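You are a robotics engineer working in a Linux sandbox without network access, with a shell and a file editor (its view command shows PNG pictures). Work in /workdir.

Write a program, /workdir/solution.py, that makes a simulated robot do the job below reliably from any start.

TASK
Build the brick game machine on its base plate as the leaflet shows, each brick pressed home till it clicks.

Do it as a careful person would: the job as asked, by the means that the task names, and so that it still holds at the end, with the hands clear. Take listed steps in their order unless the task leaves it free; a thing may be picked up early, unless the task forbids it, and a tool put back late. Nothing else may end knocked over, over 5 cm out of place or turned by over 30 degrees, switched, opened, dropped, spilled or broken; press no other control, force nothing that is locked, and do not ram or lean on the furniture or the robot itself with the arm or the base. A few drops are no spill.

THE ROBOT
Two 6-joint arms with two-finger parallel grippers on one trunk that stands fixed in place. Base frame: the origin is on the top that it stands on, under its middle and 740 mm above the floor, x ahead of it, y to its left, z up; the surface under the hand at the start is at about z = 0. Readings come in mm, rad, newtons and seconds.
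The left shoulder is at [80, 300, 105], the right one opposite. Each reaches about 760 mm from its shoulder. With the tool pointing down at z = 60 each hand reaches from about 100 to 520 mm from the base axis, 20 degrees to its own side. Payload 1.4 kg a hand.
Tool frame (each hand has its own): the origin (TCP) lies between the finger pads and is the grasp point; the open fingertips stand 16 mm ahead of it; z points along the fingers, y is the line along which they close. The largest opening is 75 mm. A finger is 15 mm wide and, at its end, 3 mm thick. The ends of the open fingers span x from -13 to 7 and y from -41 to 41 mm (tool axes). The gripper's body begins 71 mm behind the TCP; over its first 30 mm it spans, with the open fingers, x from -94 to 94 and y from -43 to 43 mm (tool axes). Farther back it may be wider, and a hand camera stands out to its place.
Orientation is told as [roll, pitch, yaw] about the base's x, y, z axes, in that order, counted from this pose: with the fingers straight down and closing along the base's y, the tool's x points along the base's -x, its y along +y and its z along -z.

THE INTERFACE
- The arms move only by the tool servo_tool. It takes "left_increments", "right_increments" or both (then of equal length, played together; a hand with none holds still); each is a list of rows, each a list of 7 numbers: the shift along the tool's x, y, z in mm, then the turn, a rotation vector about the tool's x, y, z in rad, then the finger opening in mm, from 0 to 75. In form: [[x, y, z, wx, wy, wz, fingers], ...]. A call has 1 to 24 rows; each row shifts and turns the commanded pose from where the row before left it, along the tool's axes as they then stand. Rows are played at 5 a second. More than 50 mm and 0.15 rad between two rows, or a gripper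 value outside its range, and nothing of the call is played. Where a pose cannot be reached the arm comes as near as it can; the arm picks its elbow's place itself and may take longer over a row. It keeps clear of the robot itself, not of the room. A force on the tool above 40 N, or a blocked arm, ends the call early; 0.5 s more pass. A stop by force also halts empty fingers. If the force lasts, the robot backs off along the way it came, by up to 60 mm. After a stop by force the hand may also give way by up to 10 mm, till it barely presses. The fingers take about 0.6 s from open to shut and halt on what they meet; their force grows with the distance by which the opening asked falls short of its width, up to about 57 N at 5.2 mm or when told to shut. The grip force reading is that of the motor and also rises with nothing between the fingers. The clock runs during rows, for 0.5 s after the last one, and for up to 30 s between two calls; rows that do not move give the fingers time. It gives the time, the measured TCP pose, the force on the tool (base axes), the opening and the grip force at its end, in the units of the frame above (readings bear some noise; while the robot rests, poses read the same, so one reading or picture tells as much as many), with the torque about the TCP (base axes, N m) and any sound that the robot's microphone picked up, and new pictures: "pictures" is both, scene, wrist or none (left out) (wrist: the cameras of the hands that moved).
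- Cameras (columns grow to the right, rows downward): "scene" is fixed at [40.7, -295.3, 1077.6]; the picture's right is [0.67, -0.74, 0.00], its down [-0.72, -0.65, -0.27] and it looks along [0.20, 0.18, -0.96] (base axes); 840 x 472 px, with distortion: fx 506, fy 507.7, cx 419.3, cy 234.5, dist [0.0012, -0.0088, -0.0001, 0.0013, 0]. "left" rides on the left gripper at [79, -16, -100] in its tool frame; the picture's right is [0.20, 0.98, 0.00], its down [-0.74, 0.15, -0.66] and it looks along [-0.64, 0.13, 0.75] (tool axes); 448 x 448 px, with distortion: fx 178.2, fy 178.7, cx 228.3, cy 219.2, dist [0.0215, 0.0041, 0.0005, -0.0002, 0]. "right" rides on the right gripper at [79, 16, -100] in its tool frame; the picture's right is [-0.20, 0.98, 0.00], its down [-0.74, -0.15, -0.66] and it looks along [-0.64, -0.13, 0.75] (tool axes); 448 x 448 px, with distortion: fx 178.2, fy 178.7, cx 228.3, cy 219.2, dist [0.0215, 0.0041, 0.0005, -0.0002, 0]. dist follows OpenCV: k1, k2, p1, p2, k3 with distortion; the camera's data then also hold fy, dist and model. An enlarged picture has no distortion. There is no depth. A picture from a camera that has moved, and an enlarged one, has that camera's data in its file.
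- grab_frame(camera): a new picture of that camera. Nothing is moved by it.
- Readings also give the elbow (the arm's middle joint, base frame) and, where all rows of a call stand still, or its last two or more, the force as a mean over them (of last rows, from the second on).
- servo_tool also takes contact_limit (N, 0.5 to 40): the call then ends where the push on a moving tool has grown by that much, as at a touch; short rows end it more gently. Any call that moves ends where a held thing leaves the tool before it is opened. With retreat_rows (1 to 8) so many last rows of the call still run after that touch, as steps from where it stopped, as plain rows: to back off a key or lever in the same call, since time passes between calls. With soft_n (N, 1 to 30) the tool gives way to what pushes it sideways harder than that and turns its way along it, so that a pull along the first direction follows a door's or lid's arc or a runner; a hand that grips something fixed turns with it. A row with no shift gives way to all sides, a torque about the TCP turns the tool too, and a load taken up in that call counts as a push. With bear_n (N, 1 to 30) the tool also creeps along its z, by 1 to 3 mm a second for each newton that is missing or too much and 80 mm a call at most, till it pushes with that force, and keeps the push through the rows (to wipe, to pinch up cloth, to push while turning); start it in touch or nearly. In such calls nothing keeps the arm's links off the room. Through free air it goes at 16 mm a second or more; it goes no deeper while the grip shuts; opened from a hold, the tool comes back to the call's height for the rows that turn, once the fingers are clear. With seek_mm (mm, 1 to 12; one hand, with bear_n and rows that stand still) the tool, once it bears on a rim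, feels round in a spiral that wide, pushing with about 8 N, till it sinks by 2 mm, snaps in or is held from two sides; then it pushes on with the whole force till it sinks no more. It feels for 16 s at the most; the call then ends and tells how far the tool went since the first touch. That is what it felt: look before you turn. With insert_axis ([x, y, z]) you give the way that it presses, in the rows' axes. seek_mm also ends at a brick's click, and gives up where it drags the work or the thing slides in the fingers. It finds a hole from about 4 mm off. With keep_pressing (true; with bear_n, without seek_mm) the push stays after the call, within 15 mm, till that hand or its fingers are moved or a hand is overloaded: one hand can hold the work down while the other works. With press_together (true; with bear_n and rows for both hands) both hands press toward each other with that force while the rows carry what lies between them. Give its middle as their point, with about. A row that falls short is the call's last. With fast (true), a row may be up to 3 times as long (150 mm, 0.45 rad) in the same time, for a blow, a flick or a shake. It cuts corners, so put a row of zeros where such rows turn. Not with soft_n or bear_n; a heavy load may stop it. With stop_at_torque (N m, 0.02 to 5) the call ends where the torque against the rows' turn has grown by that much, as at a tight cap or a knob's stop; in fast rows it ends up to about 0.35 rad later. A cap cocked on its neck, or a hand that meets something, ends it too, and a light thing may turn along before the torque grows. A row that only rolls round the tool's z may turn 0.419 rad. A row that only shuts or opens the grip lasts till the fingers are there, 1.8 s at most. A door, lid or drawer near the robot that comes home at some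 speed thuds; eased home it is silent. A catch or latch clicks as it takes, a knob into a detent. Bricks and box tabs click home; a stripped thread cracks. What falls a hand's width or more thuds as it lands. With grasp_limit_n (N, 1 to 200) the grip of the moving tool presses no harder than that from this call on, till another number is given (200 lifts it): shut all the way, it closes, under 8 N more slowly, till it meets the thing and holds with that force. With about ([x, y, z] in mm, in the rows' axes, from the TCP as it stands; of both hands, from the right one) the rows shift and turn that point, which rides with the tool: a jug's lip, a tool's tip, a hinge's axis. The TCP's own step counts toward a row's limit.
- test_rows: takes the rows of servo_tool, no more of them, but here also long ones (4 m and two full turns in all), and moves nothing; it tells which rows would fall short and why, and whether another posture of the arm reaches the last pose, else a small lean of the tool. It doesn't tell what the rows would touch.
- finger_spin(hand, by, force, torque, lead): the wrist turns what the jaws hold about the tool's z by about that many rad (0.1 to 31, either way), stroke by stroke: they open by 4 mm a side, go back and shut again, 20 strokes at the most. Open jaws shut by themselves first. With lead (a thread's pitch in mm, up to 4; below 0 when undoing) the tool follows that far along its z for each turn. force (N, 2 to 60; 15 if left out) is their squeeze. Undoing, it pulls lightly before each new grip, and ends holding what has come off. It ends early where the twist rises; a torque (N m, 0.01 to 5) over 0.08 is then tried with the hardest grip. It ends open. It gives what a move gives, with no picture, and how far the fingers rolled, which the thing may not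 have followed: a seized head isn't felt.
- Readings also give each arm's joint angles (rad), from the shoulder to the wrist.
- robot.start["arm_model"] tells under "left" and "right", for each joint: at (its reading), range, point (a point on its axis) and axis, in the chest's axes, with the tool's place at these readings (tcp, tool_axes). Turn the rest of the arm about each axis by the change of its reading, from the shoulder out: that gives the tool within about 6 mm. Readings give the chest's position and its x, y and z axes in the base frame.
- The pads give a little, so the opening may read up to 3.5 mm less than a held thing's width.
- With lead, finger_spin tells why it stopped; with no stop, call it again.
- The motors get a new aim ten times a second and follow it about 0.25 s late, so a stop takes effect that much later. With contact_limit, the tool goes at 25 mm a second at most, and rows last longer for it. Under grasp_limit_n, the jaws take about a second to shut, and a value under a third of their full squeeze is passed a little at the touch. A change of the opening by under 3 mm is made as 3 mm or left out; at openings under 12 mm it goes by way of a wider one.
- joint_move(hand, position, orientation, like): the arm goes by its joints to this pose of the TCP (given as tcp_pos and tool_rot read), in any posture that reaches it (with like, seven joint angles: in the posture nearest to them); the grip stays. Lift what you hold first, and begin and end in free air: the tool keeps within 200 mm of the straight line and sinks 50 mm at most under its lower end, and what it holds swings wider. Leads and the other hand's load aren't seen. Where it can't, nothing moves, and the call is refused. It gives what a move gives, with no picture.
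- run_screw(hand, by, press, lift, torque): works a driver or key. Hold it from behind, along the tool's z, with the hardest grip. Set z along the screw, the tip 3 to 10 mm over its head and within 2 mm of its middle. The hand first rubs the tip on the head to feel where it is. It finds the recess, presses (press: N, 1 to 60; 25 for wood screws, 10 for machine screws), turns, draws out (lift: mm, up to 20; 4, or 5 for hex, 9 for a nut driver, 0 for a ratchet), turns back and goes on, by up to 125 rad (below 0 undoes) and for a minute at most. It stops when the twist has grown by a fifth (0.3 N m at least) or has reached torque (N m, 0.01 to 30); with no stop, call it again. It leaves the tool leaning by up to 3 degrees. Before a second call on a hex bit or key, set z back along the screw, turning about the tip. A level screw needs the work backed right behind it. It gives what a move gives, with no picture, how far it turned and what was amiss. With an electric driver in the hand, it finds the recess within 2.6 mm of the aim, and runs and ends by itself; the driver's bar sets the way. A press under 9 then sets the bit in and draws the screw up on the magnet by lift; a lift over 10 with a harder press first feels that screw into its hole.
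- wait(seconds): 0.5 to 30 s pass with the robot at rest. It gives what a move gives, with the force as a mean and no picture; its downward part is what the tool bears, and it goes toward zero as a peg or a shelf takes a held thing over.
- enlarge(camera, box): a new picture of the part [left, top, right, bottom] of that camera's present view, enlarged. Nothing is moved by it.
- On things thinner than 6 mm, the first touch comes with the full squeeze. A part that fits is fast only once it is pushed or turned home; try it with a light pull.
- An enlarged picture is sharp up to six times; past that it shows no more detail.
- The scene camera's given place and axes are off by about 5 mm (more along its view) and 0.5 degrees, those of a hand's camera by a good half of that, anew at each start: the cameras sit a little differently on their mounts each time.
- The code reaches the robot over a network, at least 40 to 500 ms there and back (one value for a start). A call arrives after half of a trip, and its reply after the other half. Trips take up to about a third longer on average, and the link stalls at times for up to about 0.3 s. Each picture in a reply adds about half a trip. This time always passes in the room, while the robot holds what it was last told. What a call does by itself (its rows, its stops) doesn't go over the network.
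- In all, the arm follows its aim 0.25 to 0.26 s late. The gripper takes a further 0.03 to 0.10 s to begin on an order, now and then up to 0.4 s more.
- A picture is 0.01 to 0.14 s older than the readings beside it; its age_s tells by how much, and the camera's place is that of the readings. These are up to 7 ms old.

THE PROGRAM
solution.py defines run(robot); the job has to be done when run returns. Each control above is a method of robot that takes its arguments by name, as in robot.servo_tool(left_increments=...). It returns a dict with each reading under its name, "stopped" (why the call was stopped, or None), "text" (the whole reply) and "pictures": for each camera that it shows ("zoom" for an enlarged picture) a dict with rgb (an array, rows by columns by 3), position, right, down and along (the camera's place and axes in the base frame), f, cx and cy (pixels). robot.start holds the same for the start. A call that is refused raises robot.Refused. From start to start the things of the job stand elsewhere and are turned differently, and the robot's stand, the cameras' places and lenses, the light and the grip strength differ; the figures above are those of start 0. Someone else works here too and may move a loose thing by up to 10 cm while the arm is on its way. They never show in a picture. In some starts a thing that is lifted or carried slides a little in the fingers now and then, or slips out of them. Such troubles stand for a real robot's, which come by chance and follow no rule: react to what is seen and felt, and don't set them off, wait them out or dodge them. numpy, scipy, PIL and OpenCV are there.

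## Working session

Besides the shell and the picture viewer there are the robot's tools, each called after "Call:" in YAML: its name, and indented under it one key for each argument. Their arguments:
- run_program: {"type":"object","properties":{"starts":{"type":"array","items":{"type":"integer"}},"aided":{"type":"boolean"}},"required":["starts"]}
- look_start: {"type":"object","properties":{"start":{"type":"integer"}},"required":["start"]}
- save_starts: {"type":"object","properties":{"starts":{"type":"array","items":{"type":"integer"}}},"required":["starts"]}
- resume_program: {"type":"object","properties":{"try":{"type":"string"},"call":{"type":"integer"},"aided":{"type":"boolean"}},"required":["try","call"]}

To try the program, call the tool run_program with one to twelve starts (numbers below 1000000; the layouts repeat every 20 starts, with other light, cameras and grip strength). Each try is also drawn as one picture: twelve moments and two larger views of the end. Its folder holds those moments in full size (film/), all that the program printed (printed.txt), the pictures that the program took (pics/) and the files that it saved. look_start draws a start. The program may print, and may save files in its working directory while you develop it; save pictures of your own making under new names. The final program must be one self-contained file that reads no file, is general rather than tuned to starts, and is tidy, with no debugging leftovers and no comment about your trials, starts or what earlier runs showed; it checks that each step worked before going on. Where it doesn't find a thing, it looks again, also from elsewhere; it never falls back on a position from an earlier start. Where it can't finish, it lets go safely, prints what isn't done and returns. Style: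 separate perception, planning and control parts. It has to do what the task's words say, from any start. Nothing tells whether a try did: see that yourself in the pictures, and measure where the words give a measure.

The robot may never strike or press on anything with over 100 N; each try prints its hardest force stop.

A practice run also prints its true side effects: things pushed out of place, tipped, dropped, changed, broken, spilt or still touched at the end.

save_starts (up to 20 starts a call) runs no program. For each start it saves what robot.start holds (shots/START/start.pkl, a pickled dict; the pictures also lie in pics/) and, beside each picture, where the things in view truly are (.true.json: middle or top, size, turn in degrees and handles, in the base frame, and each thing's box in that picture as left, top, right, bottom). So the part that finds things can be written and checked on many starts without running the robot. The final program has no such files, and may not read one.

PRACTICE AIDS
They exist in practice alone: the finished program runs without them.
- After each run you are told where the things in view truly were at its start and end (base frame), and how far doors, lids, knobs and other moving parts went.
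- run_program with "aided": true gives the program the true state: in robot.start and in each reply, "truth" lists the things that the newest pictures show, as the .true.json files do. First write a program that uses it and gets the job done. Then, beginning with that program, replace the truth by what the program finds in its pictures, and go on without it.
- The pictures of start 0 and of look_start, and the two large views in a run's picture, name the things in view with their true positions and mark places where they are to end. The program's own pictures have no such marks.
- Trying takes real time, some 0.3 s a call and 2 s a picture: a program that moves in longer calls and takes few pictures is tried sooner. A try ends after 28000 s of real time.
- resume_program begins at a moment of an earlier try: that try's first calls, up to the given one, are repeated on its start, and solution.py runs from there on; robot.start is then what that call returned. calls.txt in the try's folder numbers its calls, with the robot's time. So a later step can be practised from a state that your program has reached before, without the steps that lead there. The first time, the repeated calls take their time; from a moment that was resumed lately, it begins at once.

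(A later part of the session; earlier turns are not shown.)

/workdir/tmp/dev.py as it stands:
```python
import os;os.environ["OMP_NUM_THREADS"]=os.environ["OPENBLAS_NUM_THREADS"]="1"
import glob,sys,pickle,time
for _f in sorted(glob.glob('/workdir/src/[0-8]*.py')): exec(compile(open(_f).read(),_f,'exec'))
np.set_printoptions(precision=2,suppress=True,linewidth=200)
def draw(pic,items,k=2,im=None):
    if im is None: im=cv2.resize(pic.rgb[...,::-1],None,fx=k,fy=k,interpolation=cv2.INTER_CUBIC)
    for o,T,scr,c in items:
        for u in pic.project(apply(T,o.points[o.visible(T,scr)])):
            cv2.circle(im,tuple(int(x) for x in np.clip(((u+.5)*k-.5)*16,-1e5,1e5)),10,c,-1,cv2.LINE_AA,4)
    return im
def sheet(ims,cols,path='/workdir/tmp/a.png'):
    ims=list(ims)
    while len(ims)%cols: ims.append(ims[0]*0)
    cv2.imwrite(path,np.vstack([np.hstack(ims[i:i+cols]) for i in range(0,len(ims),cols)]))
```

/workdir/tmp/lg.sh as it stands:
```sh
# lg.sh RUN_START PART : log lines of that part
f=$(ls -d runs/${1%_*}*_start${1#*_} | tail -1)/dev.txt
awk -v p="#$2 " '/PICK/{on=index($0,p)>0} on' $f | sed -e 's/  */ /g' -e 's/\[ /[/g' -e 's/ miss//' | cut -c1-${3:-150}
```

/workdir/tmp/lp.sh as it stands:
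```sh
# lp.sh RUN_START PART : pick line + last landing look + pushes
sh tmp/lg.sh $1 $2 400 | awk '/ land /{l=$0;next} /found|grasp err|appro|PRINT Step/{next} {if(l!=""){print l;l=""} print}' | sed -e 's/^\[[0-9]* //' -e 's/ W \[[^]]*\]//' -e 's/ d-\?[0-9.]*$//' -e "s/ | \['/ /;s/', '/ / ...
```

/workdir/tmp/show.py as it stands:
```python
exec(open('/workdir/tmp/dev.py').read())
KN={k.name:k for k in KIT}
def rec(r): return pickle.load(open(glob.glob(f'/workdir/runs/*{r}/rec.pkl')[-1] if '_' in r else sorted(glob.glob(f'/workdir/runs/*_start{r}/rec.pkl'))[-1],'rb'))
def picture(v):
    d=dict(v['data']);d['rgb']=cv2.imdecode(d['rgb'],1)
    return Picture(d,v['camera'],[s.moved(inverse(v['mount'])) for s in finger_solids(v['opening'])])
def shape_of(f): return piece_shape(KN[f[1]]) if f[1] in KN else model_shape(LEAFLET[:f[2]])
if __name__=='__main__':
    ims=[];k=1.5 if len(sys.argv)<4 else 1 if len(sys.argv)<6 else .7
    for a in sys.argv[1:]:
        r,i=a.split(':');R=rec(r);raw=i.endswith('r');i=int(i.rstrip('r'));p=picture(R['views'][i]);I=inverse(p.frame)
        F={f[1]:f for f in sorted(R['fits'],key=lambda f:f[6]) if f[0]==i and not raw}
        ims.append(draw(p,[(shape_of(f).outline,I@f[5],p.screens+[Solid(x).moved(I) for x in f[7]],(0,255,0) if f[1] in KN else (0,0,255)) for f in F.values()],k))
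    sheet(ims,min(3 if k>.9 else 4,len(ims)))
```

```bash
cd /workdir && sh tmp/lp.sh 031_237 1 130; sh tmp/lp.sh 031_237 2 130; sh tmp/lp.sh 031_237 6 130 | head -50; sh tmp/lp.sh 031_234 1 130;  sh tmp/lp.sh 031_234 2 130; sh tmp/lp.sh 031_223 1 130; sh tmp/lp.sh 031_223 3 130
```

```text
c102 v44] PICK [338. 88. 20.] y30 t0 s0.99 right cost 1.8 facing 0 pitch -0.30 studs False skew 0.00 None
c118 v48] held 30.7 0.78 [0.02 0.09 -0.61 0.17 0.05 -0.02]
c133 v55] land 0 [0.16 0. 3.52 0.44 0.53 -0.02] 0.72 0.81 F [-2.9 -1. 2.2] [-0.5 -0.9]
c135 v56] push 3.5 [0.14 -0.01 3.36 0.43 0.57 0.02] 0.72 0.80 F [-4.3 -0.2 4.1] [-0.6 -1. ]
c137 v57] push 17.0 [0.13 0.01 2.72 0.51 0.66 0.01] 0.72 0.80 F [-2.4 -0.3 17.4] [-0.5 -1.1]
c139 v58] push 22.0 [0.09 0.04 0.49 0.83 0.72 0.02] 0.71 0.78 F [-3.4 -0.6 21.9] [-0.2 -1.6]
c141 v59] push 27.0 [0.08 0.03 0.49 0.8 0.71 0. ] 0.70 0.78 F [-5.6 -1.9 26.5] [0. -2.1]
c143 v60] run 0 [0.17 0.02 0.43 0.78 0.61 -0. ] 0.72 0.80 F [0. 0.7 3.7] [-0.6 -0.9]
c147 v60] SEATED purple 2x4 brick
c155 v61] tip 4.0 F [-3.8 -0.4 4.7] [1.2 -16. 26.2]
c156 v61] tip 9.0 F [-2.1 -1.5 9.6] [0.9 -16.9 25.3]
c157 v61] tip 14.0 F [-1.2 -0.7 16.6] [0.9 -17. 24.8]
c158 v61] HEARD click press_with_fingertips press
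c158 v61] tip 19.0 F [-2.5 1. 20.8] [1.6 -16.8 24. ]
c162 v61] FINGERTIP purple 2x4 brick [0. -16. 30.] True
c162 v61] PICK [499. -51. 19.] y78 t0 s0.99 right cost 4.0 facing 3 pitch -0.45 studs False skew 0.00 None
c175 v64] held 62.7 0.74 [-0.01 -0.49 1.87 0.36 0.09 0.2 ]
c190 v71] land 0 [0.03 -0.17 3.71 -0.42 0.4 0.3 ] 0.64 0.72 F [-3.7 -1.4 1.7] [0. -0.3]
c192 v72] push 3.5 [0.04 0.02 3.45 0.23 0.33 0.02] 0.65 0.72 F [-4.8 -0.9 4.8] [0. -0.4]
c194 v73] push 17.0 [0. 0.05 2.79 0.62 0.53 -0.05] 0.72 0.71 F [-3.3 -0.5 18.9] [-0.1 -1. ]
c196 v74] push 22.0 [-0.04 -0.04 0.49 0.99 0.53 -0. ] 0.73 0.71 F [-1.5 -0.9 20.7] [0.3 -1.9]
c198 v75] push 27.0 [-0.02 -0.07 0.46 0.83 0.53 0.01] 0.73 0.72 F [-5.2 -2.8 27. ] [0.6 -2.4]
c201 v77] obser 0 [0.01 -0.22 0.51 0.1 0.53 0.13] 0.69 0.76 F [-1. 0.4 3.5] [-0.2 -0.5]
c201 v77] run 0 [0.01 -0.22 0.51 0.1 0.53 0.13] 0.69 0.76 F [-1. 0.4 3.5] [-0.2 -0.5]
c205 v77] SEATED purple 2x4 brick
c213 v78] tip 4.0 F [-3. -0.7 3.1] [1.3 15.3 26.7]
c214 v78] tip 9.0 F [-3.2 -0.1 9.2] [1.2 15.1 25.8]
c215 v78] tip 14.0 F [-4.8 -1. 15.3] [0.7 14.9 25.4]
c216 v78] HEARD click press_with_fingertips press
c216 v78] tip 19.0 F [-3.7 -1.7 20.4] [0.6 14.7 24.7]
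c222 v78] FINGERTIP purple 2x4 brick [0. 16. 30.] True
c441 v139] PICK [306. -585. 22.] y92 t1 s0.89 right cost 5.2 facing 3 pitch -0.15 studs True skew 0.00 None
c463 v145] held 24.1 0.76 [0.1 -0. -0.4 -0.03 0.01 0.08]
c479 v152] land 0 [0.51 0.22 4.1 -0.31 0.18 0.65] 0.78 0.71 F [-1.9 -0.1 0.8] [0. -1.]
c481 v153] push 3.5 [0.04 0.01 3.3 -0.27 0.07 0.62] 0.78 0.72 F [-0.5 -0.3 3.9] [0. -1.]
c483 v154] push 5.0 [0.04 0. 2.65 -0.11 0.1 0.52] 0.79 0.72 F [-3.3 -1.2 5.3] [-0. -1.]
c485 v155] push 7.0 [0.13 -0.24 0.03 -0.56 -0.45 0.67] 0.77 0.72 F [-1.4 0.3 6.1] [-0.2 -0.9]
c487 v156] push 9.0 [0.19 -0.63 0.05 -1.4 -0.57 0.71] 0.73 0.71 F [-1.4 0.2 8.4] [-0.1 -1. ]
c489 v157] run 0 [0.19 -0.72 -0.02 -1.48 -0.53 0.68] 0.77 0.71 F [2.3 1.2 0.4] [-0.1 -0.9]
c493 v157] SEATED purple 1x2 brick
c503 v158] tip 4.0 F [-2.9 0. 3.9] [24.1 -16.5 48. ]
c504 v158] tip 9.0 F [-2.9 0.6 9.1] [24.2 -16.7 47.4]
c505 v158] tip 14.0 F [-3.3 0.2 14.5] [24.2 -16.9 47.1]
c506 v158] tip 19.0 F [-0.3 0.3 20.1] [24.3 -16.9 46.8]
c510 v158] FINGERTIP purple 1x2 brick [24. -16. 49.] False
c521 v159] tip 4.0 F [-0.8 -0.3 5.2] [23.3 -24.1 49.4]
c522 v159] tip 9.0 F [-3. -0.2 8.5] [23.4 -24.2 48.9]
c523 v159] tip 14.0 F [-2.1 1.1 13.3] [23.4 -24.3 48.4]
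c524 v159] tip 19.0 F [-2.4 -0.8 19.1] [23.4 -24.5 48.1]
c528 v159] FINGERTIP purple 1x2 brick [24. -24. 49.] False
c538 v160] tip 4.0 F [-1.2 -0.5 4. ] [23.9 -7.8 49. ]
c539 v160] tip 9.0 F [-2.8 0.3 8.7] [23.7 -8. 48.5]
c540 v160] tip 14.0 F [-3.3 0.5 13.9] [23.8 -8.2 47.8]
c541 v160] tip 19.0 F [-2.5 0.7 19.6] [23.8 -8.2 47.6]
c545 v160] FINGERTIP purple 1x2 brick [24. -8. 49.] False
c554 v161] tip 4.0 F [-0.2 -0.2 4. ] [-24.1 -16.4 48.5]
c555 v161] tip 9.0 F [-2.5 -0.8 10.3] [-24.4 -16.8 47.9]
c556 v161] tip 14.0 F [-3.1 -0.3 15.2] [-24.2 -16.9 47.6]
c557 v161] tip 19.0 F [-0.3 -0.4 20.5] [-24.4 -17. 47.1]
c561 v161] FINGERTIP purple 1x2 brick [-24. -16. 49.] False
c572 v162] tip 4.0 F [-2.4 -1.6 3.3] [-23.7 -24. 48.7]
c573 v162] tip 9.0 F [-2. -1.3 9.1] [-23.7 -24.1 48.3]
c574 v162] tip 14.0 F [-1.8 -1.1 14.1] [-23.7 -24.2 47.9]
c575 v162] tip 19.0 F [-3.4 -0.1 20.5] [-23.8 -24.3 47.6]
c580 v162] FINGERTIP purple 1x2 brick [-24. -24. 49.] False
c590 v163] tip 4.0 F [-1.2 -0.8 4. ] [-24.9 -8.5 49.2]
c591 v163] tip 9.0 F [-1.6 -0.4 8.9] [-24.8 -8.6 48.7]
c592 v163] tip 14.0 F [-3.6 -1.5 13.9] [-24.9 -9. 48. ]
c593 v163] tip 19.0 F [-2.8 -1. 18.9] [-24.5 -8.8 47.7]
c599 v163] FINGERTIP purple 1x2 brick [-24. -8. 49.] False
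c599 v163] inspect_model
c95 v41] PICK [322. -4. 21.] y93 t0 s0.97 right cost 1.5 facing 0 pitch -0.15 studs False skew 0.00 None
c106 v44] held 30.6 0.77 [-1.05 0.04 -1.35 0.09 -0.39 -0.03]
c121 v51] land 0 [0.11 0.01 3.43 0.42 -0.03 0.11] 0.68 0.86 F [-3.3 -1.6 0.9] [-0.7 -0.5]
c123 v52] push 3.5 [0.09 0.02 3.39 0.44 0.01 0.13] 0.69 0.86 F [-3.6 -0.3 4.2] [-0.6 -0.5]
c125 v53] push 17.0 [0.13 0.01 2.74 0.5 -0. 0.09] 0.69 0.85 F [-1.8 -1.3 17.4] [-0.6 -0.8]
c127 v54] push 22.0 [0.12 0.08 0.17 0.86 -0.18 0.09] 0.68 0.85 F [-2.8 -0.5 21.7] [-0.6 -0.8]
c129 v55] push 27.0 [0.05 0.06 0.16 0.86 -0.05 0.11] 0.69 0.85 F [-3.4 -2.1 25.1] [-0.2 -1.4]
c131 v56] run 0 [0.13 0.06 0.15 0.8 -0.26 0.09] 0.70 0.86 F [0.6 0.2 3.4] [-0.7 -0.5]
c135 v56] SEATED purple 2x4 brick
c143 v57] tip 4.0 F [-3.3 -0.9 2. ] [0.7 -17.6 26.4]
c144 v57] tip 9.0 F [-5.4 -0.5 9. ] [1.1 -18. 25. ]
c145 v57] HEARD click press_with_fingertips press
c145 v57] tip 14.0 F [-3.7 -0.7 14.5] [1. -18.2 24.5]
c149 v57] FINGERTIP purple 2x4 brick [0. -16. 30.] True
c149 v57] PICK [377. -109. 20.] y83 t1 s0.94 right cost 2.6 facing 3 pitch -0.15 studs False skew 0.00 None
c160 v60] held 62.7 0.76 [-0.15 0.53 -2.07 0.61 0.37 -0.2 ]
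c175 v66] land 0 [0.08 0.1 3.74 0.67 0.22 0.1 ] 0.73 0.78 F [-3.4 -0.3 1.4] [-0.2 -0.6]
c177 v67] push 3.5 [0.09 0.09 3.51 0.71 0.21 0.16] 0.73 0.79 F [-8. -1. 3.9] [-0.1 -0.7]
c179 v68] push 17.0 [0.09 0.1 2.94 0.79 0.2 0.17] 0.72 0.79 F [-5.1 -0.6 17.2] [0.1 -0.8]
c181 v69] push 22.0 [0.01 0.1 0.74 1.24 0.45 0.06] 0.79 0.80 F [-2.7 -0.7 24.1] [0.1 -0.8]
c183 v70] push 27.0 [-0.03 0.1 0.69 1.37 0.57 0. ] 0.79 0.80 F [-5.3 -1.3 25.2] [0.5 -1.4]
c185 v71] run 0 [-0.01 0.03 0.69 0.94 0.48 0.03] 0.73 0.78 F [-0.6 0.2 2.5] [-0.2 -0.6]
c191 v71] SEATED purple 2x4 brick
c199 v72] tip 4.0 F [-5.5 -0.2 3.6] [0.7 16.2 27. ]
c200 v72] tip 9.0 F [-2.6 -0.4 9.5] [0.7 16.1 26.3]
c201 v72] tip 14.0 F [-5.5 -1. 15.2] [0.7 15.6 25.4]
c202 v72] HEARD click press_with_fingertips press
c202 v72] tip 19.0 F [-3.6 -0.4 20.5] [0.7 14.5 24.1]
c206 v72] FINGERTIP purple 2x4 brick [0. 16. 30.] True
c99 v40] PICK [336. 237. 21.] y173 t0 s0.94 left cost 1.5 facing 2 pitch -0.15 studs False skew 0.00 None
c114 v44] held 30.5 0.76 [-1.26 -0.01 -0.85 0.11 0.63 -0.01]
c130 v51] land 0 [-0.24 0.07 3.85 0.69 -0.15 0. ] 0.54 0.80 F [-2.3 2.3 0.8] [0.1 -0.2]
c132 v52] push 3.5 [-0.16 -0.01 3.42 0.67 -0.28 -0.12] 0.54 0.80 F [-0.8 1.1 2.5] [0.1 -0.3]
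c134 v53] push 17.0 [-0.14 -0.03 2.73 0.59 -0.31 -0.1 ] 0.53 0.79 F [-3.5 2.7 15.8] [-0.1 -0.6]
c135 v53] HEARD click push press
c136 v54] push 22.0 [0.08 0.21 0. 0.84 -0.34 0.05] 0.54 0.79 F [-3.5 3.1 22.7] [-0.2 -0.7]
c138 v55] run 0 [-0.1 0.08 0.08 0.79 0.19 -0.09] 0.55 0.80 F [-2.3 0.6 -0.2] [0.2 -0.3]
c144 v55] SEATED purple 2x4 brick
c196 v71] PICK [413. 180. 20.] y94 t1 s0.90 left cost 1.7 facing 2 pitch -0.15 studs False skew 0.00 None
c211 v75] held 30.8 0.65 [-0.21 -0.17 1.46 -0.53 0.07 0.08]
c224 v80] land 0 [0.25 0.08 3.96 -0.03 -0.21 0.15] 0.59 0.71 F [-6.4 5.7 1.5] [0. -0.8]
c226 v81] push 3.5 [0.24 0.08 3.9 -0.02 -0.22 0.15] 0.60 0.71 F [-5.1 5.4 2.8] [-0. -0.8]
c228 v82] push 17.0 [0.22 0.07 3.33 0.04 -0.27 0.15] 0.59 0.69 F [-3.2 3.3 15.9] [-0. -1.]
c229 v82] HEARD click push press
c230 v83] push 22.0 [0.27 0.36 0.34 0.33 -0.25 0.14] 0.56 0.71 F [-4.2 3.2 21.2] [0. -1.2]
c232 v84] run 0 [0.34 0.35 0.42 0.36 -0.15 0.12] 0.55 0.72 F [2.3 -3. 2.2] [0.2 -0.7]
c238 v84] SEATED purple 2x4 brick
```

```bash
cd /workdir && grep -h HEARD runs/031*/dev.txt | sed 's/.*| //' | sort | uniq -c; sh tmp/lg.sh 031_225 16 170 | head -60
```

```text
      3 ['_go', 'follow']
      2 ['nudge', '<lambda>']
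    105 ['press_with_fingertips', 'press']
      5 ['press_with_fingertips', 'swing']
     65 ['push', 'press']
      4 ['run', 'relax']
[1263 c1112 v318] PICK #16 purple 1x4 brick [255. -182. 20.] y112 t0 s0.91 right cost 4.1 facing 3 pitch -0.45 studs False skew 0.00 None
[1267 c1114 v319] found ['purple 1x4 brick [253. -183. 19.] y112 t0 s0.92']
[1283 c1131 v322] grasp err [0.36 0.43 0.71 -0.19 -0.45 -0.08] pulses 10 s0.70
[1287 c1135 v323] held 62.7 0.64 [0.01 0.22 1.03 -0.76 0.09 0.03]
[1290 c1137 v324] appro 14.0 [5.87 -7.58 27.08 1.45 -1.32 1.07] 0.72 0.72 F [-3.7 -8.2 -6.1] W [296.3 64.8 111.2] [-0.3 -0.4] d0.0
[1294 c1142 v325] land 0 [2.54 -4.84 5.08 -5.79 -0.68 1.97] 0.66 0.72 F [4.7 8.6 4.2] W [298. 62.7 111.5] [-0.3 -0.7] d-0.3
[1296 c1144 v326] land 0 [-0.88 -4.89 14.78 0.89 -0.67 -1.33] 0.59 0.76 F [-1.5 -3.4 -0.9] W [295.9 64.5 111. ] [-0.2 -0.5] d-0.3
[1298 c1146 v327] land 0 [-0.83 -1.14 5.42 -2.73 -0.23 1.29] 0.65 0.76 F [1.4 3.7 1.8] W [294.6 62.1 111. ] [-0.2 -0.7] d0.4
[1299 c1148 v328] land 0 [1.71 -4.35 13.95 -1.01 -1.55 0.45] 0.58 0.77 F [-0.4 -1.7 -0.6] W [293.1 63.2 110.9] [-0.2 -0.4] d0.3
[1300 c1150 v329] land 0 [-1.16 -1.34 6.45 -0.55 -0.98 1.91] 0.64 0.77 F [-0.9 -1.3 0.2] W [292.8 60.5 111.4] [-0.2 -0.4] d-0.1
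[1302 c1152 v330] land 0 [1.74 -1.86 11.19 0.08 -1.59 0.75] 0.60 0.76 F [-0.6 -2. 0. ] W [292.9 59.9 111.4] [-0.1 -0.3] d-0.1
[1303 c1154 v331] land 0 [2.37 -0.98 9.25 -0.04 -0.35 2.29] 0.64 0.74 F [-1.1 -2. -1.6] W [290.9 57.6 111.6] [-0.3 -0.5] d-0.4
[1304 c1156 v332] land 0 [1. -1.57 7.64 -0.02 -0.01 1.35] 0.63 0.74 F [-1.3 -2.6 -1.8] W [289.8 56. 111.8] [-0.3 -0.5] d-0.4
[1306 c1158 v333] land 0 [1.07 -1.58 7.39 0.28 0.11 1.28] 0.64 0.75 F [-2. -3.7 -2.1] W [288.6 54. 111.7] [-0.3 -0.5] d-0.4
[1307 c1160 v334] land 0 [0.74 -1.72 5.23 -0.51 0.27 2.74] 0.65 0.77 F [1. 1.3 2. ] W [286.9 52.4 111.1] [-0.3 -0.5] d0.2
[1308 c1162 v335] land 0 [0.99 -2.02 5.63 -1.19 -0.06 1.41] 0.62 0.76 F [1.9 4.3 2.1] W [284.9 52.5 111.5] [-0.3 -0.5] d0.2
[1310 c1164 v336] land 0 [1.22 -1.73 5.24 0.12 -0.18 1.71] 0.69 0.76 F [0.4 1.7 1. ] W [282.5 51.2 111. ] [-0.1 -0.5] d-0.1
[1315 c1169 v337] land 0 [0.71 -1.71 4.38 2.15 -0.09 4.07] 0.62 0.77 F [-1.4 -1.9 2.5] W [280.5 51.6 111.2] [-0.1 -0.4] d-0.2
[1318 c1172 v338] land 0 [0.68 -1.9 8.91 -0.11 -0.77 2.96] 0.71 0.77 F [3.1 6.8 1.8] W [280.9 51.1 111.5] [-0.2 -0.4] d0.1
[1320 c1174 v339] land 0 [0.52 -2.8 8.7 -2.4 -0.49 1.95] 0.56 0.78 F [-0.9 -0.3 -1.2] W [280.2 48.3 111.3] [-0.1 -0.4] d0.0
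[1321 c1176 v340] land 0 [3.8 -2.5 11.09 3.13 -1.13 -0.42] 0.57 0.77 F [-0.7 -0.6 0. ] W [278.3 48.3 111.3] [-0. -0.4] d-0.0
[1322 c1178 v341] land 0 [3.34 -1.63 11.14 -1.42 -1.54 1.57] 0.65 0.76 F [2.2 3.4 3.2] W [275.7 45.6 111. ] [0.1 -0.6] d-0.1
[1324 c1180 v342] land 0 [1.78 -1.62 8.34 -0.92 -0.78 1.77] 0.65 0.76 F [0.9 0.9 0.5] W [273.9 44.9 111.8] [-0.2 -0.5] d-0.2
[1325 c1182 v343] land 0 [1.75 -1.34 8.08 0.11 -0.57 1.9 ] 0.62 0.76 F [-1. 0.1 0.5] W [272.3 42.7 111.8] [-0.1 -0.4] d-0.4
[1327 c1184 v344] land 0 [1.79 -1.38 7.92 0.76 -0.57 1.67] 0.63 0.75 F [-1.3 -1.6 -1.8] W [270.2 41.2 111.8] [-0.1 -0.4] d-0.4
[1328 c1186 v345] land 0 [0.93 -2.69 8.26 -1.68 -0.31 0.31] 0.62 0.75 F [-0.3 0.2 0.5] W [268.3 41.5 112.2] [-0.2 -0.5] d0.0
[1329 c1188 v346] land 0 [1.36 -2.34 7.87 0.07 -0.78 0.68] 0.64 0.75 F [-1.1 -1.3 -0.5] W [266.3 41.9 112. ] [-0.1 -0.4] d-0.2
[1331 c1190 v347] land 0 [1.62 -2.51 7.79 0.58 -0.93 0.19] 0.62 0.76 F [-0.5 -2.4 -1.2] W [266.7 41.1 111.8] [-0.1 -0.4] d-0.4
[1332 c1192 v348] land 0 [2.91 -2.6 8.16 -1.62 -0.4 0.07] 0.64 0.74 F [1.2 2. 1.7] W [264.7 41.6 112.2] [-0.2 -0.5] d0.7
[1333 c1194 v349] land 0 [3.21 -2.36 7.71 0.14 -0.59 0.12] 0.62 0.76 F [-0.6 -1.4 -1.3] W [262.9 41.8 112. ] [-0.1 -0.4] d0.6
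[1337 c1198 v350] land 0 [0.56 -2.03 3.65 0.48 0.19 1.77] 0.65 0.76 F [-3. -6.5 0.1] W [262.5 40.3 111.3] [-0. -0.4] d0.3
[1341 c1202 v351] land 0 [0.61 -1.95 3.6 1.76 0.05 1.95] 0.65 0.76 F [3.1 6.2 -0.9] W [263. 40.2 113.8] [-0.5 0.7] d-0.2
[1343 c1204 v352] land 0 [0.72 -1.65 3.69 4.67 -0.13 2.31] 0.61 0.73 F [-1.2 -1.8 -1.6] W [259.5 42.7 118.1] [-1.4 4.2] d-0.6
[1344 c1206 v353] land 0 [0.57 -1.37 3.6 1.59 -0.18 2.19] 0.59 0.75 F [-1. -2.1 0.9] W [258.8 43.4 111.9] [-0.2 -0.4] d-0.1
[1346 c1208 v354] push 3.5 [0.67 -1.78 3.73 -0.12 -0.29 2.21] 0.68 0.75 F [-2.4 -7. 2.2] W [258.5 43.4 111.6] [-0. -0.5] d-0.2
[1348 c1210 v355] push 9.0 [0.63 -1.82 2.99 -0.34 -0.11 2.17] 0.67 0.75 F [-3. -4.3 8.6] W [258. 43.3 111.2] [0. -0.6] d0.1
[1349 c1212 v356] push 12.0 [0.62 -1.77 2.07 -0.25 0.02 2.12] 0.65 0.75 F [-3.7 -7. 9.5] W [257.7 43.4 111. ] [0.2 -0.7] d0.1
[1350 c1214 v357] push 15.0 [0.66 -1.75 2.08 -0.19 0.03 2.1 ] 0.65 0.75 F [-2.3 -6.7 15. ] W [257.5 43.5 110.4] [0.2 -0.7] d-0.2
[1352 c1216 v358] push 18.0 [0.64 -1.81 2.08 -0.38 0.01 2.17] 0.63 0.76 F [-3.3 -7.3 16.8] W [257.1 43.9 110.3] [0.3 -0.7] d0.1
[1354 c1218 v359] push 21.0 [0.65 -1.74 2.05 -0.14 0.02 2.1 ] 0.65 0.76 F [-2.1 -6.8 20.2] W [256.4 44.1 110.1] [0.3 -0.7] d-0.2
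[1355 c1220 v360] push 24.0 [0.53 -1.32 1.97 1.71 0.2 2.02] 0.64 0.75 F [-1.4 -5. 22.5] W [256.2 43.7 106.6] [0.9 -0.8] d0.3
[1357 c1222 v361] push 27 [0.25 0.82 1.72 7.47 0.51 1.52] 0.60 0.76 F [-2.4 -7.6 24.2] W [255.6 42.9 104.2] [1.4 -0.9] d0.0
[1358 c1224 v362] run 0 [0.55 -1.09 2.12 0.69 0.32 1.68] 0.63 0.74 F [0.1 -1.5 -0.8] W [257.3 43.9 112.3] [-0.1 -0.6] d0.1
[1363 c1228 v362] SEATED purple 1x4 brick
[1367 c1230 v363] PRINT Setback: the model is not where it was
[1367 c1230 v363] find_model
[1402 c1244 v366] HEARD pop, click, pop, click, thud | ['_go', 'follow']
[1419 c1251 v369] PRINT Setback: the model was not found
[1419 c1251 v369] find_model
[1472 c1272 v375] PRINT Setback: the model was not found
[1472 c1272 v375] find_model
[1524 c1293 v381] PRINT Setback: the model was not found
[1530 c1295 v382] PRINT Setback: the model is not where it was
[1530 c1295 v382] find_model
[1582 c1316 v388] PRINT Setback: the model was not found
[1582 c1316 v388] find_model
[1634 c1337 v394] PRINT Setback: the model was not found
[1634 c1337 v394] find_model
[1687 c1358 v400] PRINT Setback: the model was not found
[1692 c1360 v401] PRINT Setback: the model is not where it was
```

```bash
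cd /workdir && python3 tmp/show.py 225:324 225:325 225:333 225:344 225:358 225:363
```

```text
(no output)
```

View /workdir/tmp/a.png

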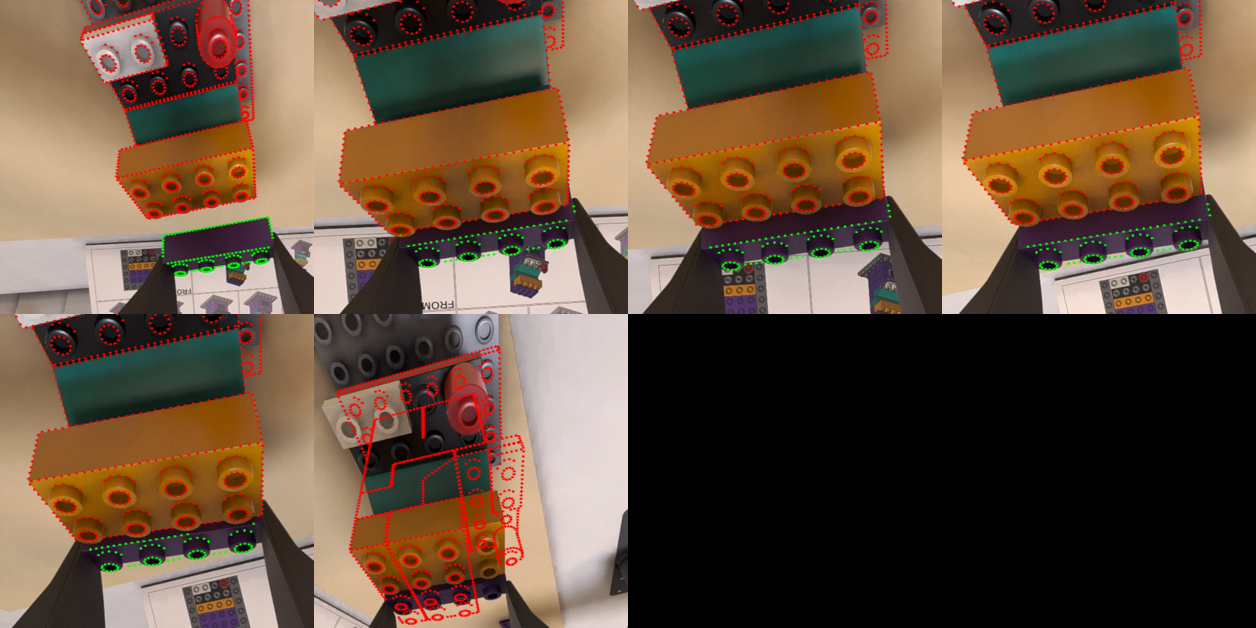

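```bash
cd /workdir && sh tmp/lp.sh 031_220 4 120 | grep -v tip; sh tmp/lp.sh 031_222 4 120| grep -v tip; sh tmp/lp.sh 031_234 4 120| grep -v tip
```

```text
c361 v100] PICK [332. -115. 20.] y76 t0 s0.88 right cost 1.5 facing 3 pitch -0.15 studs False skew 0.00 None
c363 v101] look_around
c365 v102] PRINT Setback: the black 2x2 brick does not lie as it was seen before
c365 v102] PICK [299. -71. 22.] y74 t1 s0.81 right cost 1.4 facing 0 pitch -0.15 studs False skew 0.00 None
c386 v107] held 30.8 0.69 [-0.95 -0.08 -0.21 -0.49 -0.18 -0. ]
c401 v113] land 0 [-0.45 0.15 3.68 -0.14 -0.68 0.43] 0.70 0.74 F [-4.1 -1.9 3.9] [-0. -0.5]
c403 v114] push 3.5 [-0.6 0.21 3.73 -0.05 -0.27 0.71] 0.62 0.75 F [-5.4 -1.5 5. ] [-0.2 -0.5]
c405 v115] push 9.0 [-0.73 0.21 3.81 0.03 0.04 0.93] 0.65 0.74 F [-2.3 -1.2 8.9] [-0.2 -0.5]
c407 v116] push 12.0 [-0.78 0.23 3.86 0. 0.07 0.97] 0.66 0.73 F [-5.3 -2.4 14.2] [-0.1 -0.6]
c409 v117] push 15.0 [-0.91 0.15 3.88 -0.13 0.34 0.85] 0.67 0.73 F [-2. -0.8 16. ] [-0.2 -0.6]
c418 v120] land 0 [-0.72 0.13 4.03 -0.19 0.35 0.82] 0.65 0.73 F [-5.9 -2.8 5.1] [-0.1 -0.5]
c420 v121] push 3.5 [-0.7 0.14 4.04 -0.15 0.3 0.87] 0.63 0.73 F [-3.1 -0.4 5.4] [-0.1 -0.5]
c422 v122] push 9.0 [-0.61 0.17 4.09 -0.04 0.05 1.02] 0.66 0.74 F [-5. -1.4 10.7] [-0.3 -0.6]
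c424 v123] push 12.0 [-0.61 0.14 4.09 -0.15 0.08 0.98] 0.64 0.73 F [-6.3 -1.3 14.3] [-0.3 -0.6]
c426 v124] push 15.0 [-0.58 0.11 4.04 -0.13 0.04 0.92] 0.65 0.74 F [-4.2 -1.1 16.6] [-0.2 -0.7]
c435 v127] land 0 [-0.45 0.02 4.13 -0.12 0.19 1.08] 0.67 0.73 F [-5.8 -2.1 4.1] [-0.1 -0.5]
c437 v128] push 3.5 [-0.44 0.06 4.1 -0.05 0.16 1.13] 0.65 0.73 F [-4.2 -1.2 4.3] [-0.2 -0.6]
c439 v129] push 9.0 [-0.42 0.06 4.09 -0.03 0.13 1.12] 0.65 0.73 F [-4.9 -1.4 8.8] [-0.2 -0.7]
c441 v130] push 12.0 [-0.43 0.06 4.1 -0.05 0.15 1.09] 0.65 0.72 F [-2.5 -1.2 13.1] [-0.2 -0.6]
c443 v131] push 15.0 [-0.45 0.03 4.09 -0.14 0.21 1.02] 0.65 0.73 F [-2.4 -1. 16.2] [-0.2 -0.7]
c445 v132] push 18.0 [-0.21 0.07 4.19 -0.11 -0.44 0.75] 0.69 0.74 F [-3. -1.3 19.6] [-0.3 -0.8]
c454 v136] land 0 [-0.39 0.11 4.04 0.04 -0.12 1.04] 0.63 0.72 F [-4.2 -0.2 2.2] [-0.1 -0.5]
c456 v137] push 3.5 [-0.43 0.09 4.02 0. -0.01 1.05] 0.64 0.72 F [-5.6 -2.9 4.7] [-0.1 -0.5]
c458 v138] push 9.0 [-0.46 0.11 4.03 0.13 0.15 1.12] 0.66 0.73 F [-4.8 -1.5 9.3] [-0.2 -0.7]
c460 v139] push 12.0 [-0.42 0.1 4.04 0.02 0.05 1.05] 0.64 0.72 F [-2.3 -0.2 13.2] [-0.2 -0.6]
c462 v140] push 15.0 [-0.5 0.08 4.01 -0.1 0.42 0.88] 0.63 0.73 F [-4.8 -1.1 17.5] [-0.2 -0.7]
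c464 v141] push 18.0 [-0.42 0.13 4.07 0.15 0.21 1.15] 0.64 0.74 F [-4.6 -0.4 19.3] [-0.2 -1.1]
c466 v142] push 21.0 [-0.42 0.15 4.06 0.24 0.23 1.18] 0.65 0.73 F [-2.7 0.8 20.4] [-0.2 -1.3]
c473 v144] land 0 [-0.95 0.21 4.22 0.16 0.44 0.83] 0.65 0.74 F [-6.8 -1.4 3.9] [-0.2 -0.5]
c475 v145] push 3.5 [-0.95 0.21 4.2 0.16 0.45 0.81] 0.66 0.74 F [-3.5 -0.3 5.7] [-0.2 -0.5]
c477 v146] push 9.0 [-0.88 0.26 4.19 0.3 0.28 0.99] 0.67 0.75 F [-4.8 -1.3 11.2] [-0.2 -0.6]
c479 v147] push 12.0 [-0.92 0.23 4.2 0.25 0.38 0.87] 0.66 0.74 F [-3.5 -0.6 13.9] [-0.2 -0.7]
c481 v148] push 15.0 [-0.92 0.27 4.22 0.35 0.55 0.98] 0.65 0.74 F [-2.3 -1. 16.6] [-0.2 -0.7]
c483 v149] push 18.0 [-0.89 0.26 4.22 0.34 0.58 1.02] 0.67 0.75 F [-4.2 -0.3 19.5] [-0.2 -1. ]
c485 v150] push 21.0 [-0.89 0.22 4.2 0.27 0.6 0.94] 0.67 0.74 F [-3. 0. 21.3] [-0.2 -1.3]
c508 v161] land 0 [0.26 0.08 2.99 0.37 -0.13 0.57] 0.64 0.73 F [-3.4 -1. 3.7] [-0.1 -0.5]
c510 v162] push 3.5 [0.21 0. 2.95 0.35 -0.03 0.48] 0.67 0.74 F [-6.3 -0.2 5.7] [-0.1 -0.6]
c512 v163] push 9.0 [0.39 0.03 0.12 0.19 0.1 0.24] 0.67 0.74 F [-4.3 0.9 9.5] [-0.2 -0.5]
c514 v164] push 12.0 [0.41 0.02 0.11 0.21 0.06 0.26] 0.67 0.74 F [-4.7 -1.3 13.9] [-0.1 -0.6]
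c516 v165] push 15.0 [0.38 0.03 0.14 0.12 0.11 0.23] 0.68 0.74 F [-5. -0.7 16. ] [-0.2 -0.7]
c518 v166] push 18.0 [0.41 -0.01 0.11 0.1 0.08 0.2 ] 0.67 0.75 F [-2.9 0.3 19.6] [-0.2 -0.9]
c520 v167] push 21.0 [0.41 0.07 0.13 0.27 0.06 0.33] 0.68 0.75 F [-2.1 -0.3 22.6] [-0.2 -1.2]
c522 v168] push 24.0 [0.39 0.02 0.1 0.17 0.11 0.18] 0.68 0.74 F [-4.3 0.6 24.9] [-0.2 -1.3]
c524 v169] run 0 [0.23 0.08 0.1 0.32 0.42 0.29] 0.71 0.76 F [0.1 1.4 2.4] [-0.1 -0.4]
c529 v169] SEATED black 2x2 brick
c541 v170] FINGERTIP black 2x2 brick [0. -16. 49.] True
c263 v86] PICK [336. -9. 20.] y81 t0 s0.89 right cost 1.7 facing 0 pitch -0.15 studs False skew 0.00 None
c279 v90] held 30.8 0.66 [0.09 0.06 -1.34 0.06 0.64 -0.01]
c303 v100] land 0 [-0.34 -0.04 4.12 -0.02 0.01 -0.55] 0.65 0.75 F [-5.3 -3.6 3. ] [-0.3 -0.2]
c305 v101] push 3.5 [-0.38 -0.05 4.14 -0.09 0.04 -0.7 ] 0.65 0.75 F [-3.1 -1.2 5.7] [-0.3 -0.2]
c307 v102] push 9.0 [-0.47 -0.09 4.2 -0.57 0.1 -1.43] 0.66 0.76 F [-4. -3.4 8.8] [-0.2 -0.2]
c309 v103] push 12.0 [-0.48 -0.1 4.24 -0.56 0.1 -1.46] 0.67 0.75 F [-3. -1.3 12. ] [-0.1 -0.2]
c311 v104] push 15.0 [-0.52 -0.06 4.27 -0.57 0.13 -1.37] 0.67 0.75 F [-4.5 -3.7 15.2] [-0.1 -0.3]
c318 v106] land 0 [-0.43 -0.06 4.16 -0.61 0.12 -1.47] 0.66 0.76 F [-3.1 -1.8 3. ] [-0.3 -0.2]
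c320 v107] push 3.5 [-0.4 -0.2 4.16 -0.82 0.09 -1.54] 0.67 0.75 F [-3.8 -2.2 2.7] [-0.3 -0.2]
c322 v108] push 9.0 [-0.42 -0.11 4.16 -0.7 0.11 -1.57] 0.67 0.76 F [-4.3 -3.7 8.7] [-0.2 -0.3]
c324 v109] push 12.0 [-0.38 -0.14 4.15 -0.49 0.02 -1.05] 0.64 0.75 F [-3. -2.4 12.9] [-0.1 -0.3]
c326 v110] push 15.0 [-0.41 -0.1 4.21 -0.88 0.36 -1.58] 0.67 0.76 F [-4.5 -2.9 14.2] [-0.1 -0.3]
c333 v112] land 0 [-0.41 -0.09 4.22 -0.92 0.34 -1.57] 0.66 0.76 F [-5.7 -4. 3.6] [-0.3 -0.2]
c335 v113] push 3.5 [-0.37 0.01 4.15 -0.51 0.34 -1.3 ] 0.68 0.75 F [-5.9 -4.4 3.3] [-0.3 -0.2]
c337 v114] push 9.0 [-0.41 -0.09 4.2 -0.92 0.36 -1.6 ] 0.68 0.76 F [-3.1 -2.4 7.9] [-0.3 -0.2]
c339 v115] push 12.0 [-0.35 -0.03 4.17 -0.38 0.21 -0.81] 0.66 0.75 F [-4.1 -1.2 11.8] [-0.1 -0.3]
c341 v116] push 15.0 [-0.36 0.08 4.15 -0.22 0.3 -1.05] 0.65 0.76 F [-1.6 0.4 16.3] [-0.1 -0.3]
c343 v117] push 18.0 [-0.35 0.06 4.15 -0.18 0.28 -0.81] 0.64 0.75 F [-3.9 -2.2 18.7] [-0.1 -0.3]
c359 v124] land 0 [0.28 0.06 3.53 0.06 0.01 0.47] 0.66 0.75 F [-3.5 -1.8 0.5] [-0.4 0.1]
c361 v125] push 3.5 [0.28 0.15 3.27 -0.06 0.03 0.03] 0.66 0.75 F [-1. -1.6 2.9] [-0.4 0.1]
c363 v126] push 9.0 [0.3 0.09 2.7 -0.05 0.05 0.41] 0.65 0.75 F [-3.3 -2.9 7.9] [-0.3 0. ]
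c365 v127] push 12.0 [0.42 0.08 0.28 -0.23 -0.18 0.27] 0.67 0.78 F [-2.9 -3.9 10.8] [-0.3 -0. ]
c367 v128] push 15.0 [0.45 0.07 0.24 -0.22 -0.24 0.3 ] 0.67 0.78 F [-1.8 -2.7 15.6] [-0.2 -0.1]
c369 v129] push 18.0 [0.4 0.06 0.27 -0.29 -0.15 0.23] 0.68 0.78 F [-4.7 -3.9 16.6] [-0.2 -0.1]
c371 v130] push 21.0 [0.47 0.05 0.27 -0.4 -0.31 0.25] 0.68 0.77 F [-3.4 -2.8 20.8] [-0.2 -0.1]
c373 v131] run 0 [0.42 0.04 0.25 -0.3 -0.21 0.23] 0.69 0.78 F [1.9 2.2 -0.6] [-0.5 0.1]
c377 v131] SEATED black 2x2 brick
c391 v132] FINGERTIP black 2x2 brick [0. -16. 49.] True
c276 v91] PICK [389. 38. 19.] y34 t0 s0.94 right cost 1.8 facing 0 pitch -0.15 studs False skew 0.00 None
c297 v96] held 30.6 0.67 [-0.7 -0.02 0.6 -0.2 -0.48 0.25]
c312 v102] land 0 [-0.48 0.44 4.13 0.12 0.16 0.17] 0.64 0.68 F [-7.4 -1.4 2.8] [-0.2 -0.5]
c314 v103] push 3.5 [-0.53 0.67 4.26 0.51 0.05 0.18] 0.63 0.67 F [-4.7 -1.2 4.6] [-0.2 -0.4]
c316 v104] push 9.0 [-0.58 0.71 4.31 0.56 0.36 0.31] 0.64 0.67 F [-6.8 -1.6 10.4] [-0.2 -0.5]
c318 v105] push 12.0 [-0.61 0.75 4.49 0.26 0.59 0.09] 0.63 0.67 F [-6.4 -0.7 13.7] [-0.2 -0.5]
c320 v106] push 15.0 [-0.61 0.65 4.48 0.24 0.54 0.32] 0.63 0.68 F [-5.3 -2.4 15.8] [-0. -0.6]
c329 v109] land 0 [-0.31 0.16 4.24 -0.35 0.57 0.17] 0.62 0.67 F [-3.4 -0.3 3.7] [-0.2 -0.5]
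c331 v110] push 3.5 [-0.29 0.17 4.35 -0.43 0.74 0.15] 0.64 0.68 F [-4.4 -1.4 5. ] [-0.2 -0.5]
c333 v111] push 9.0 [-0.3 0.19 4.34 -0.44 0.87 0.2 ] 0.62 0.68 F [-6.5 -0.1 10. ] [-0.2 -0.5]
c335 v112] push 12.0 [-0.31 0.2 4.37 -0.5 0.98 0.21] 0.62 0.69 F [-4.9 -0.1 12.3] [-0.1 -0.5]
c337 v113] push 15.0 [-0.29 0.25 4.43 -0.49 1.16 0.27] 0.59 0.69 F [-5.4 -2. 15.6] [-0. -0.5]
c342 v115] land 0 [0.56 -0.08 0.47 -0.81 1.08 -0.05] 0.64 0.71 F [-4.1 -0.7 1.3] [-0.2 -0.2]
c344 v116] push 3.5 [0.4 -0.03 0.51 -0.7 1.39 0.14] 0.68 0.71 F [-6.7 -1.8 3.5] [-0.1 -0.2]
c346 v117] push 9.0 [0.4 -0.03 0.49 -0.62 1.44 0.2 ] 0.64 0.71 F [-3.9 -0.6 9. ] [-0. -0.2]
c348 v118] push 12.0 [0.44 -0.01 0.53 -0.66 1.49 0.2 ] 0.66 0.72 F [-7.7 -1.8 12.7] [0. -0.4]
c350 v119] push 15.0 [0.42 -0.03 0.55 -0.83 1.69 0.14] 0.67 0.71 F [-7. -1.1 16. ] [-0. -0.3]
c352 v120] push 18.0 [0.43 -0.02 0.69 -1.03 1.88 0.21] 0.64 0.72 F [-7.4 -1.5 17.3] [0. -0.3]
c354 v121] run 0 [0.31 0.02 0.7 -0.86 2.11 0.19] 0.63 0.73 F [0.6 1.1 -0.8] [-0.2 -0.1]
c358 v121] SEATED black 2x2 brick
c371 v122] FINGERTIP black 2x2 brick [0. -16. 49.] True
```

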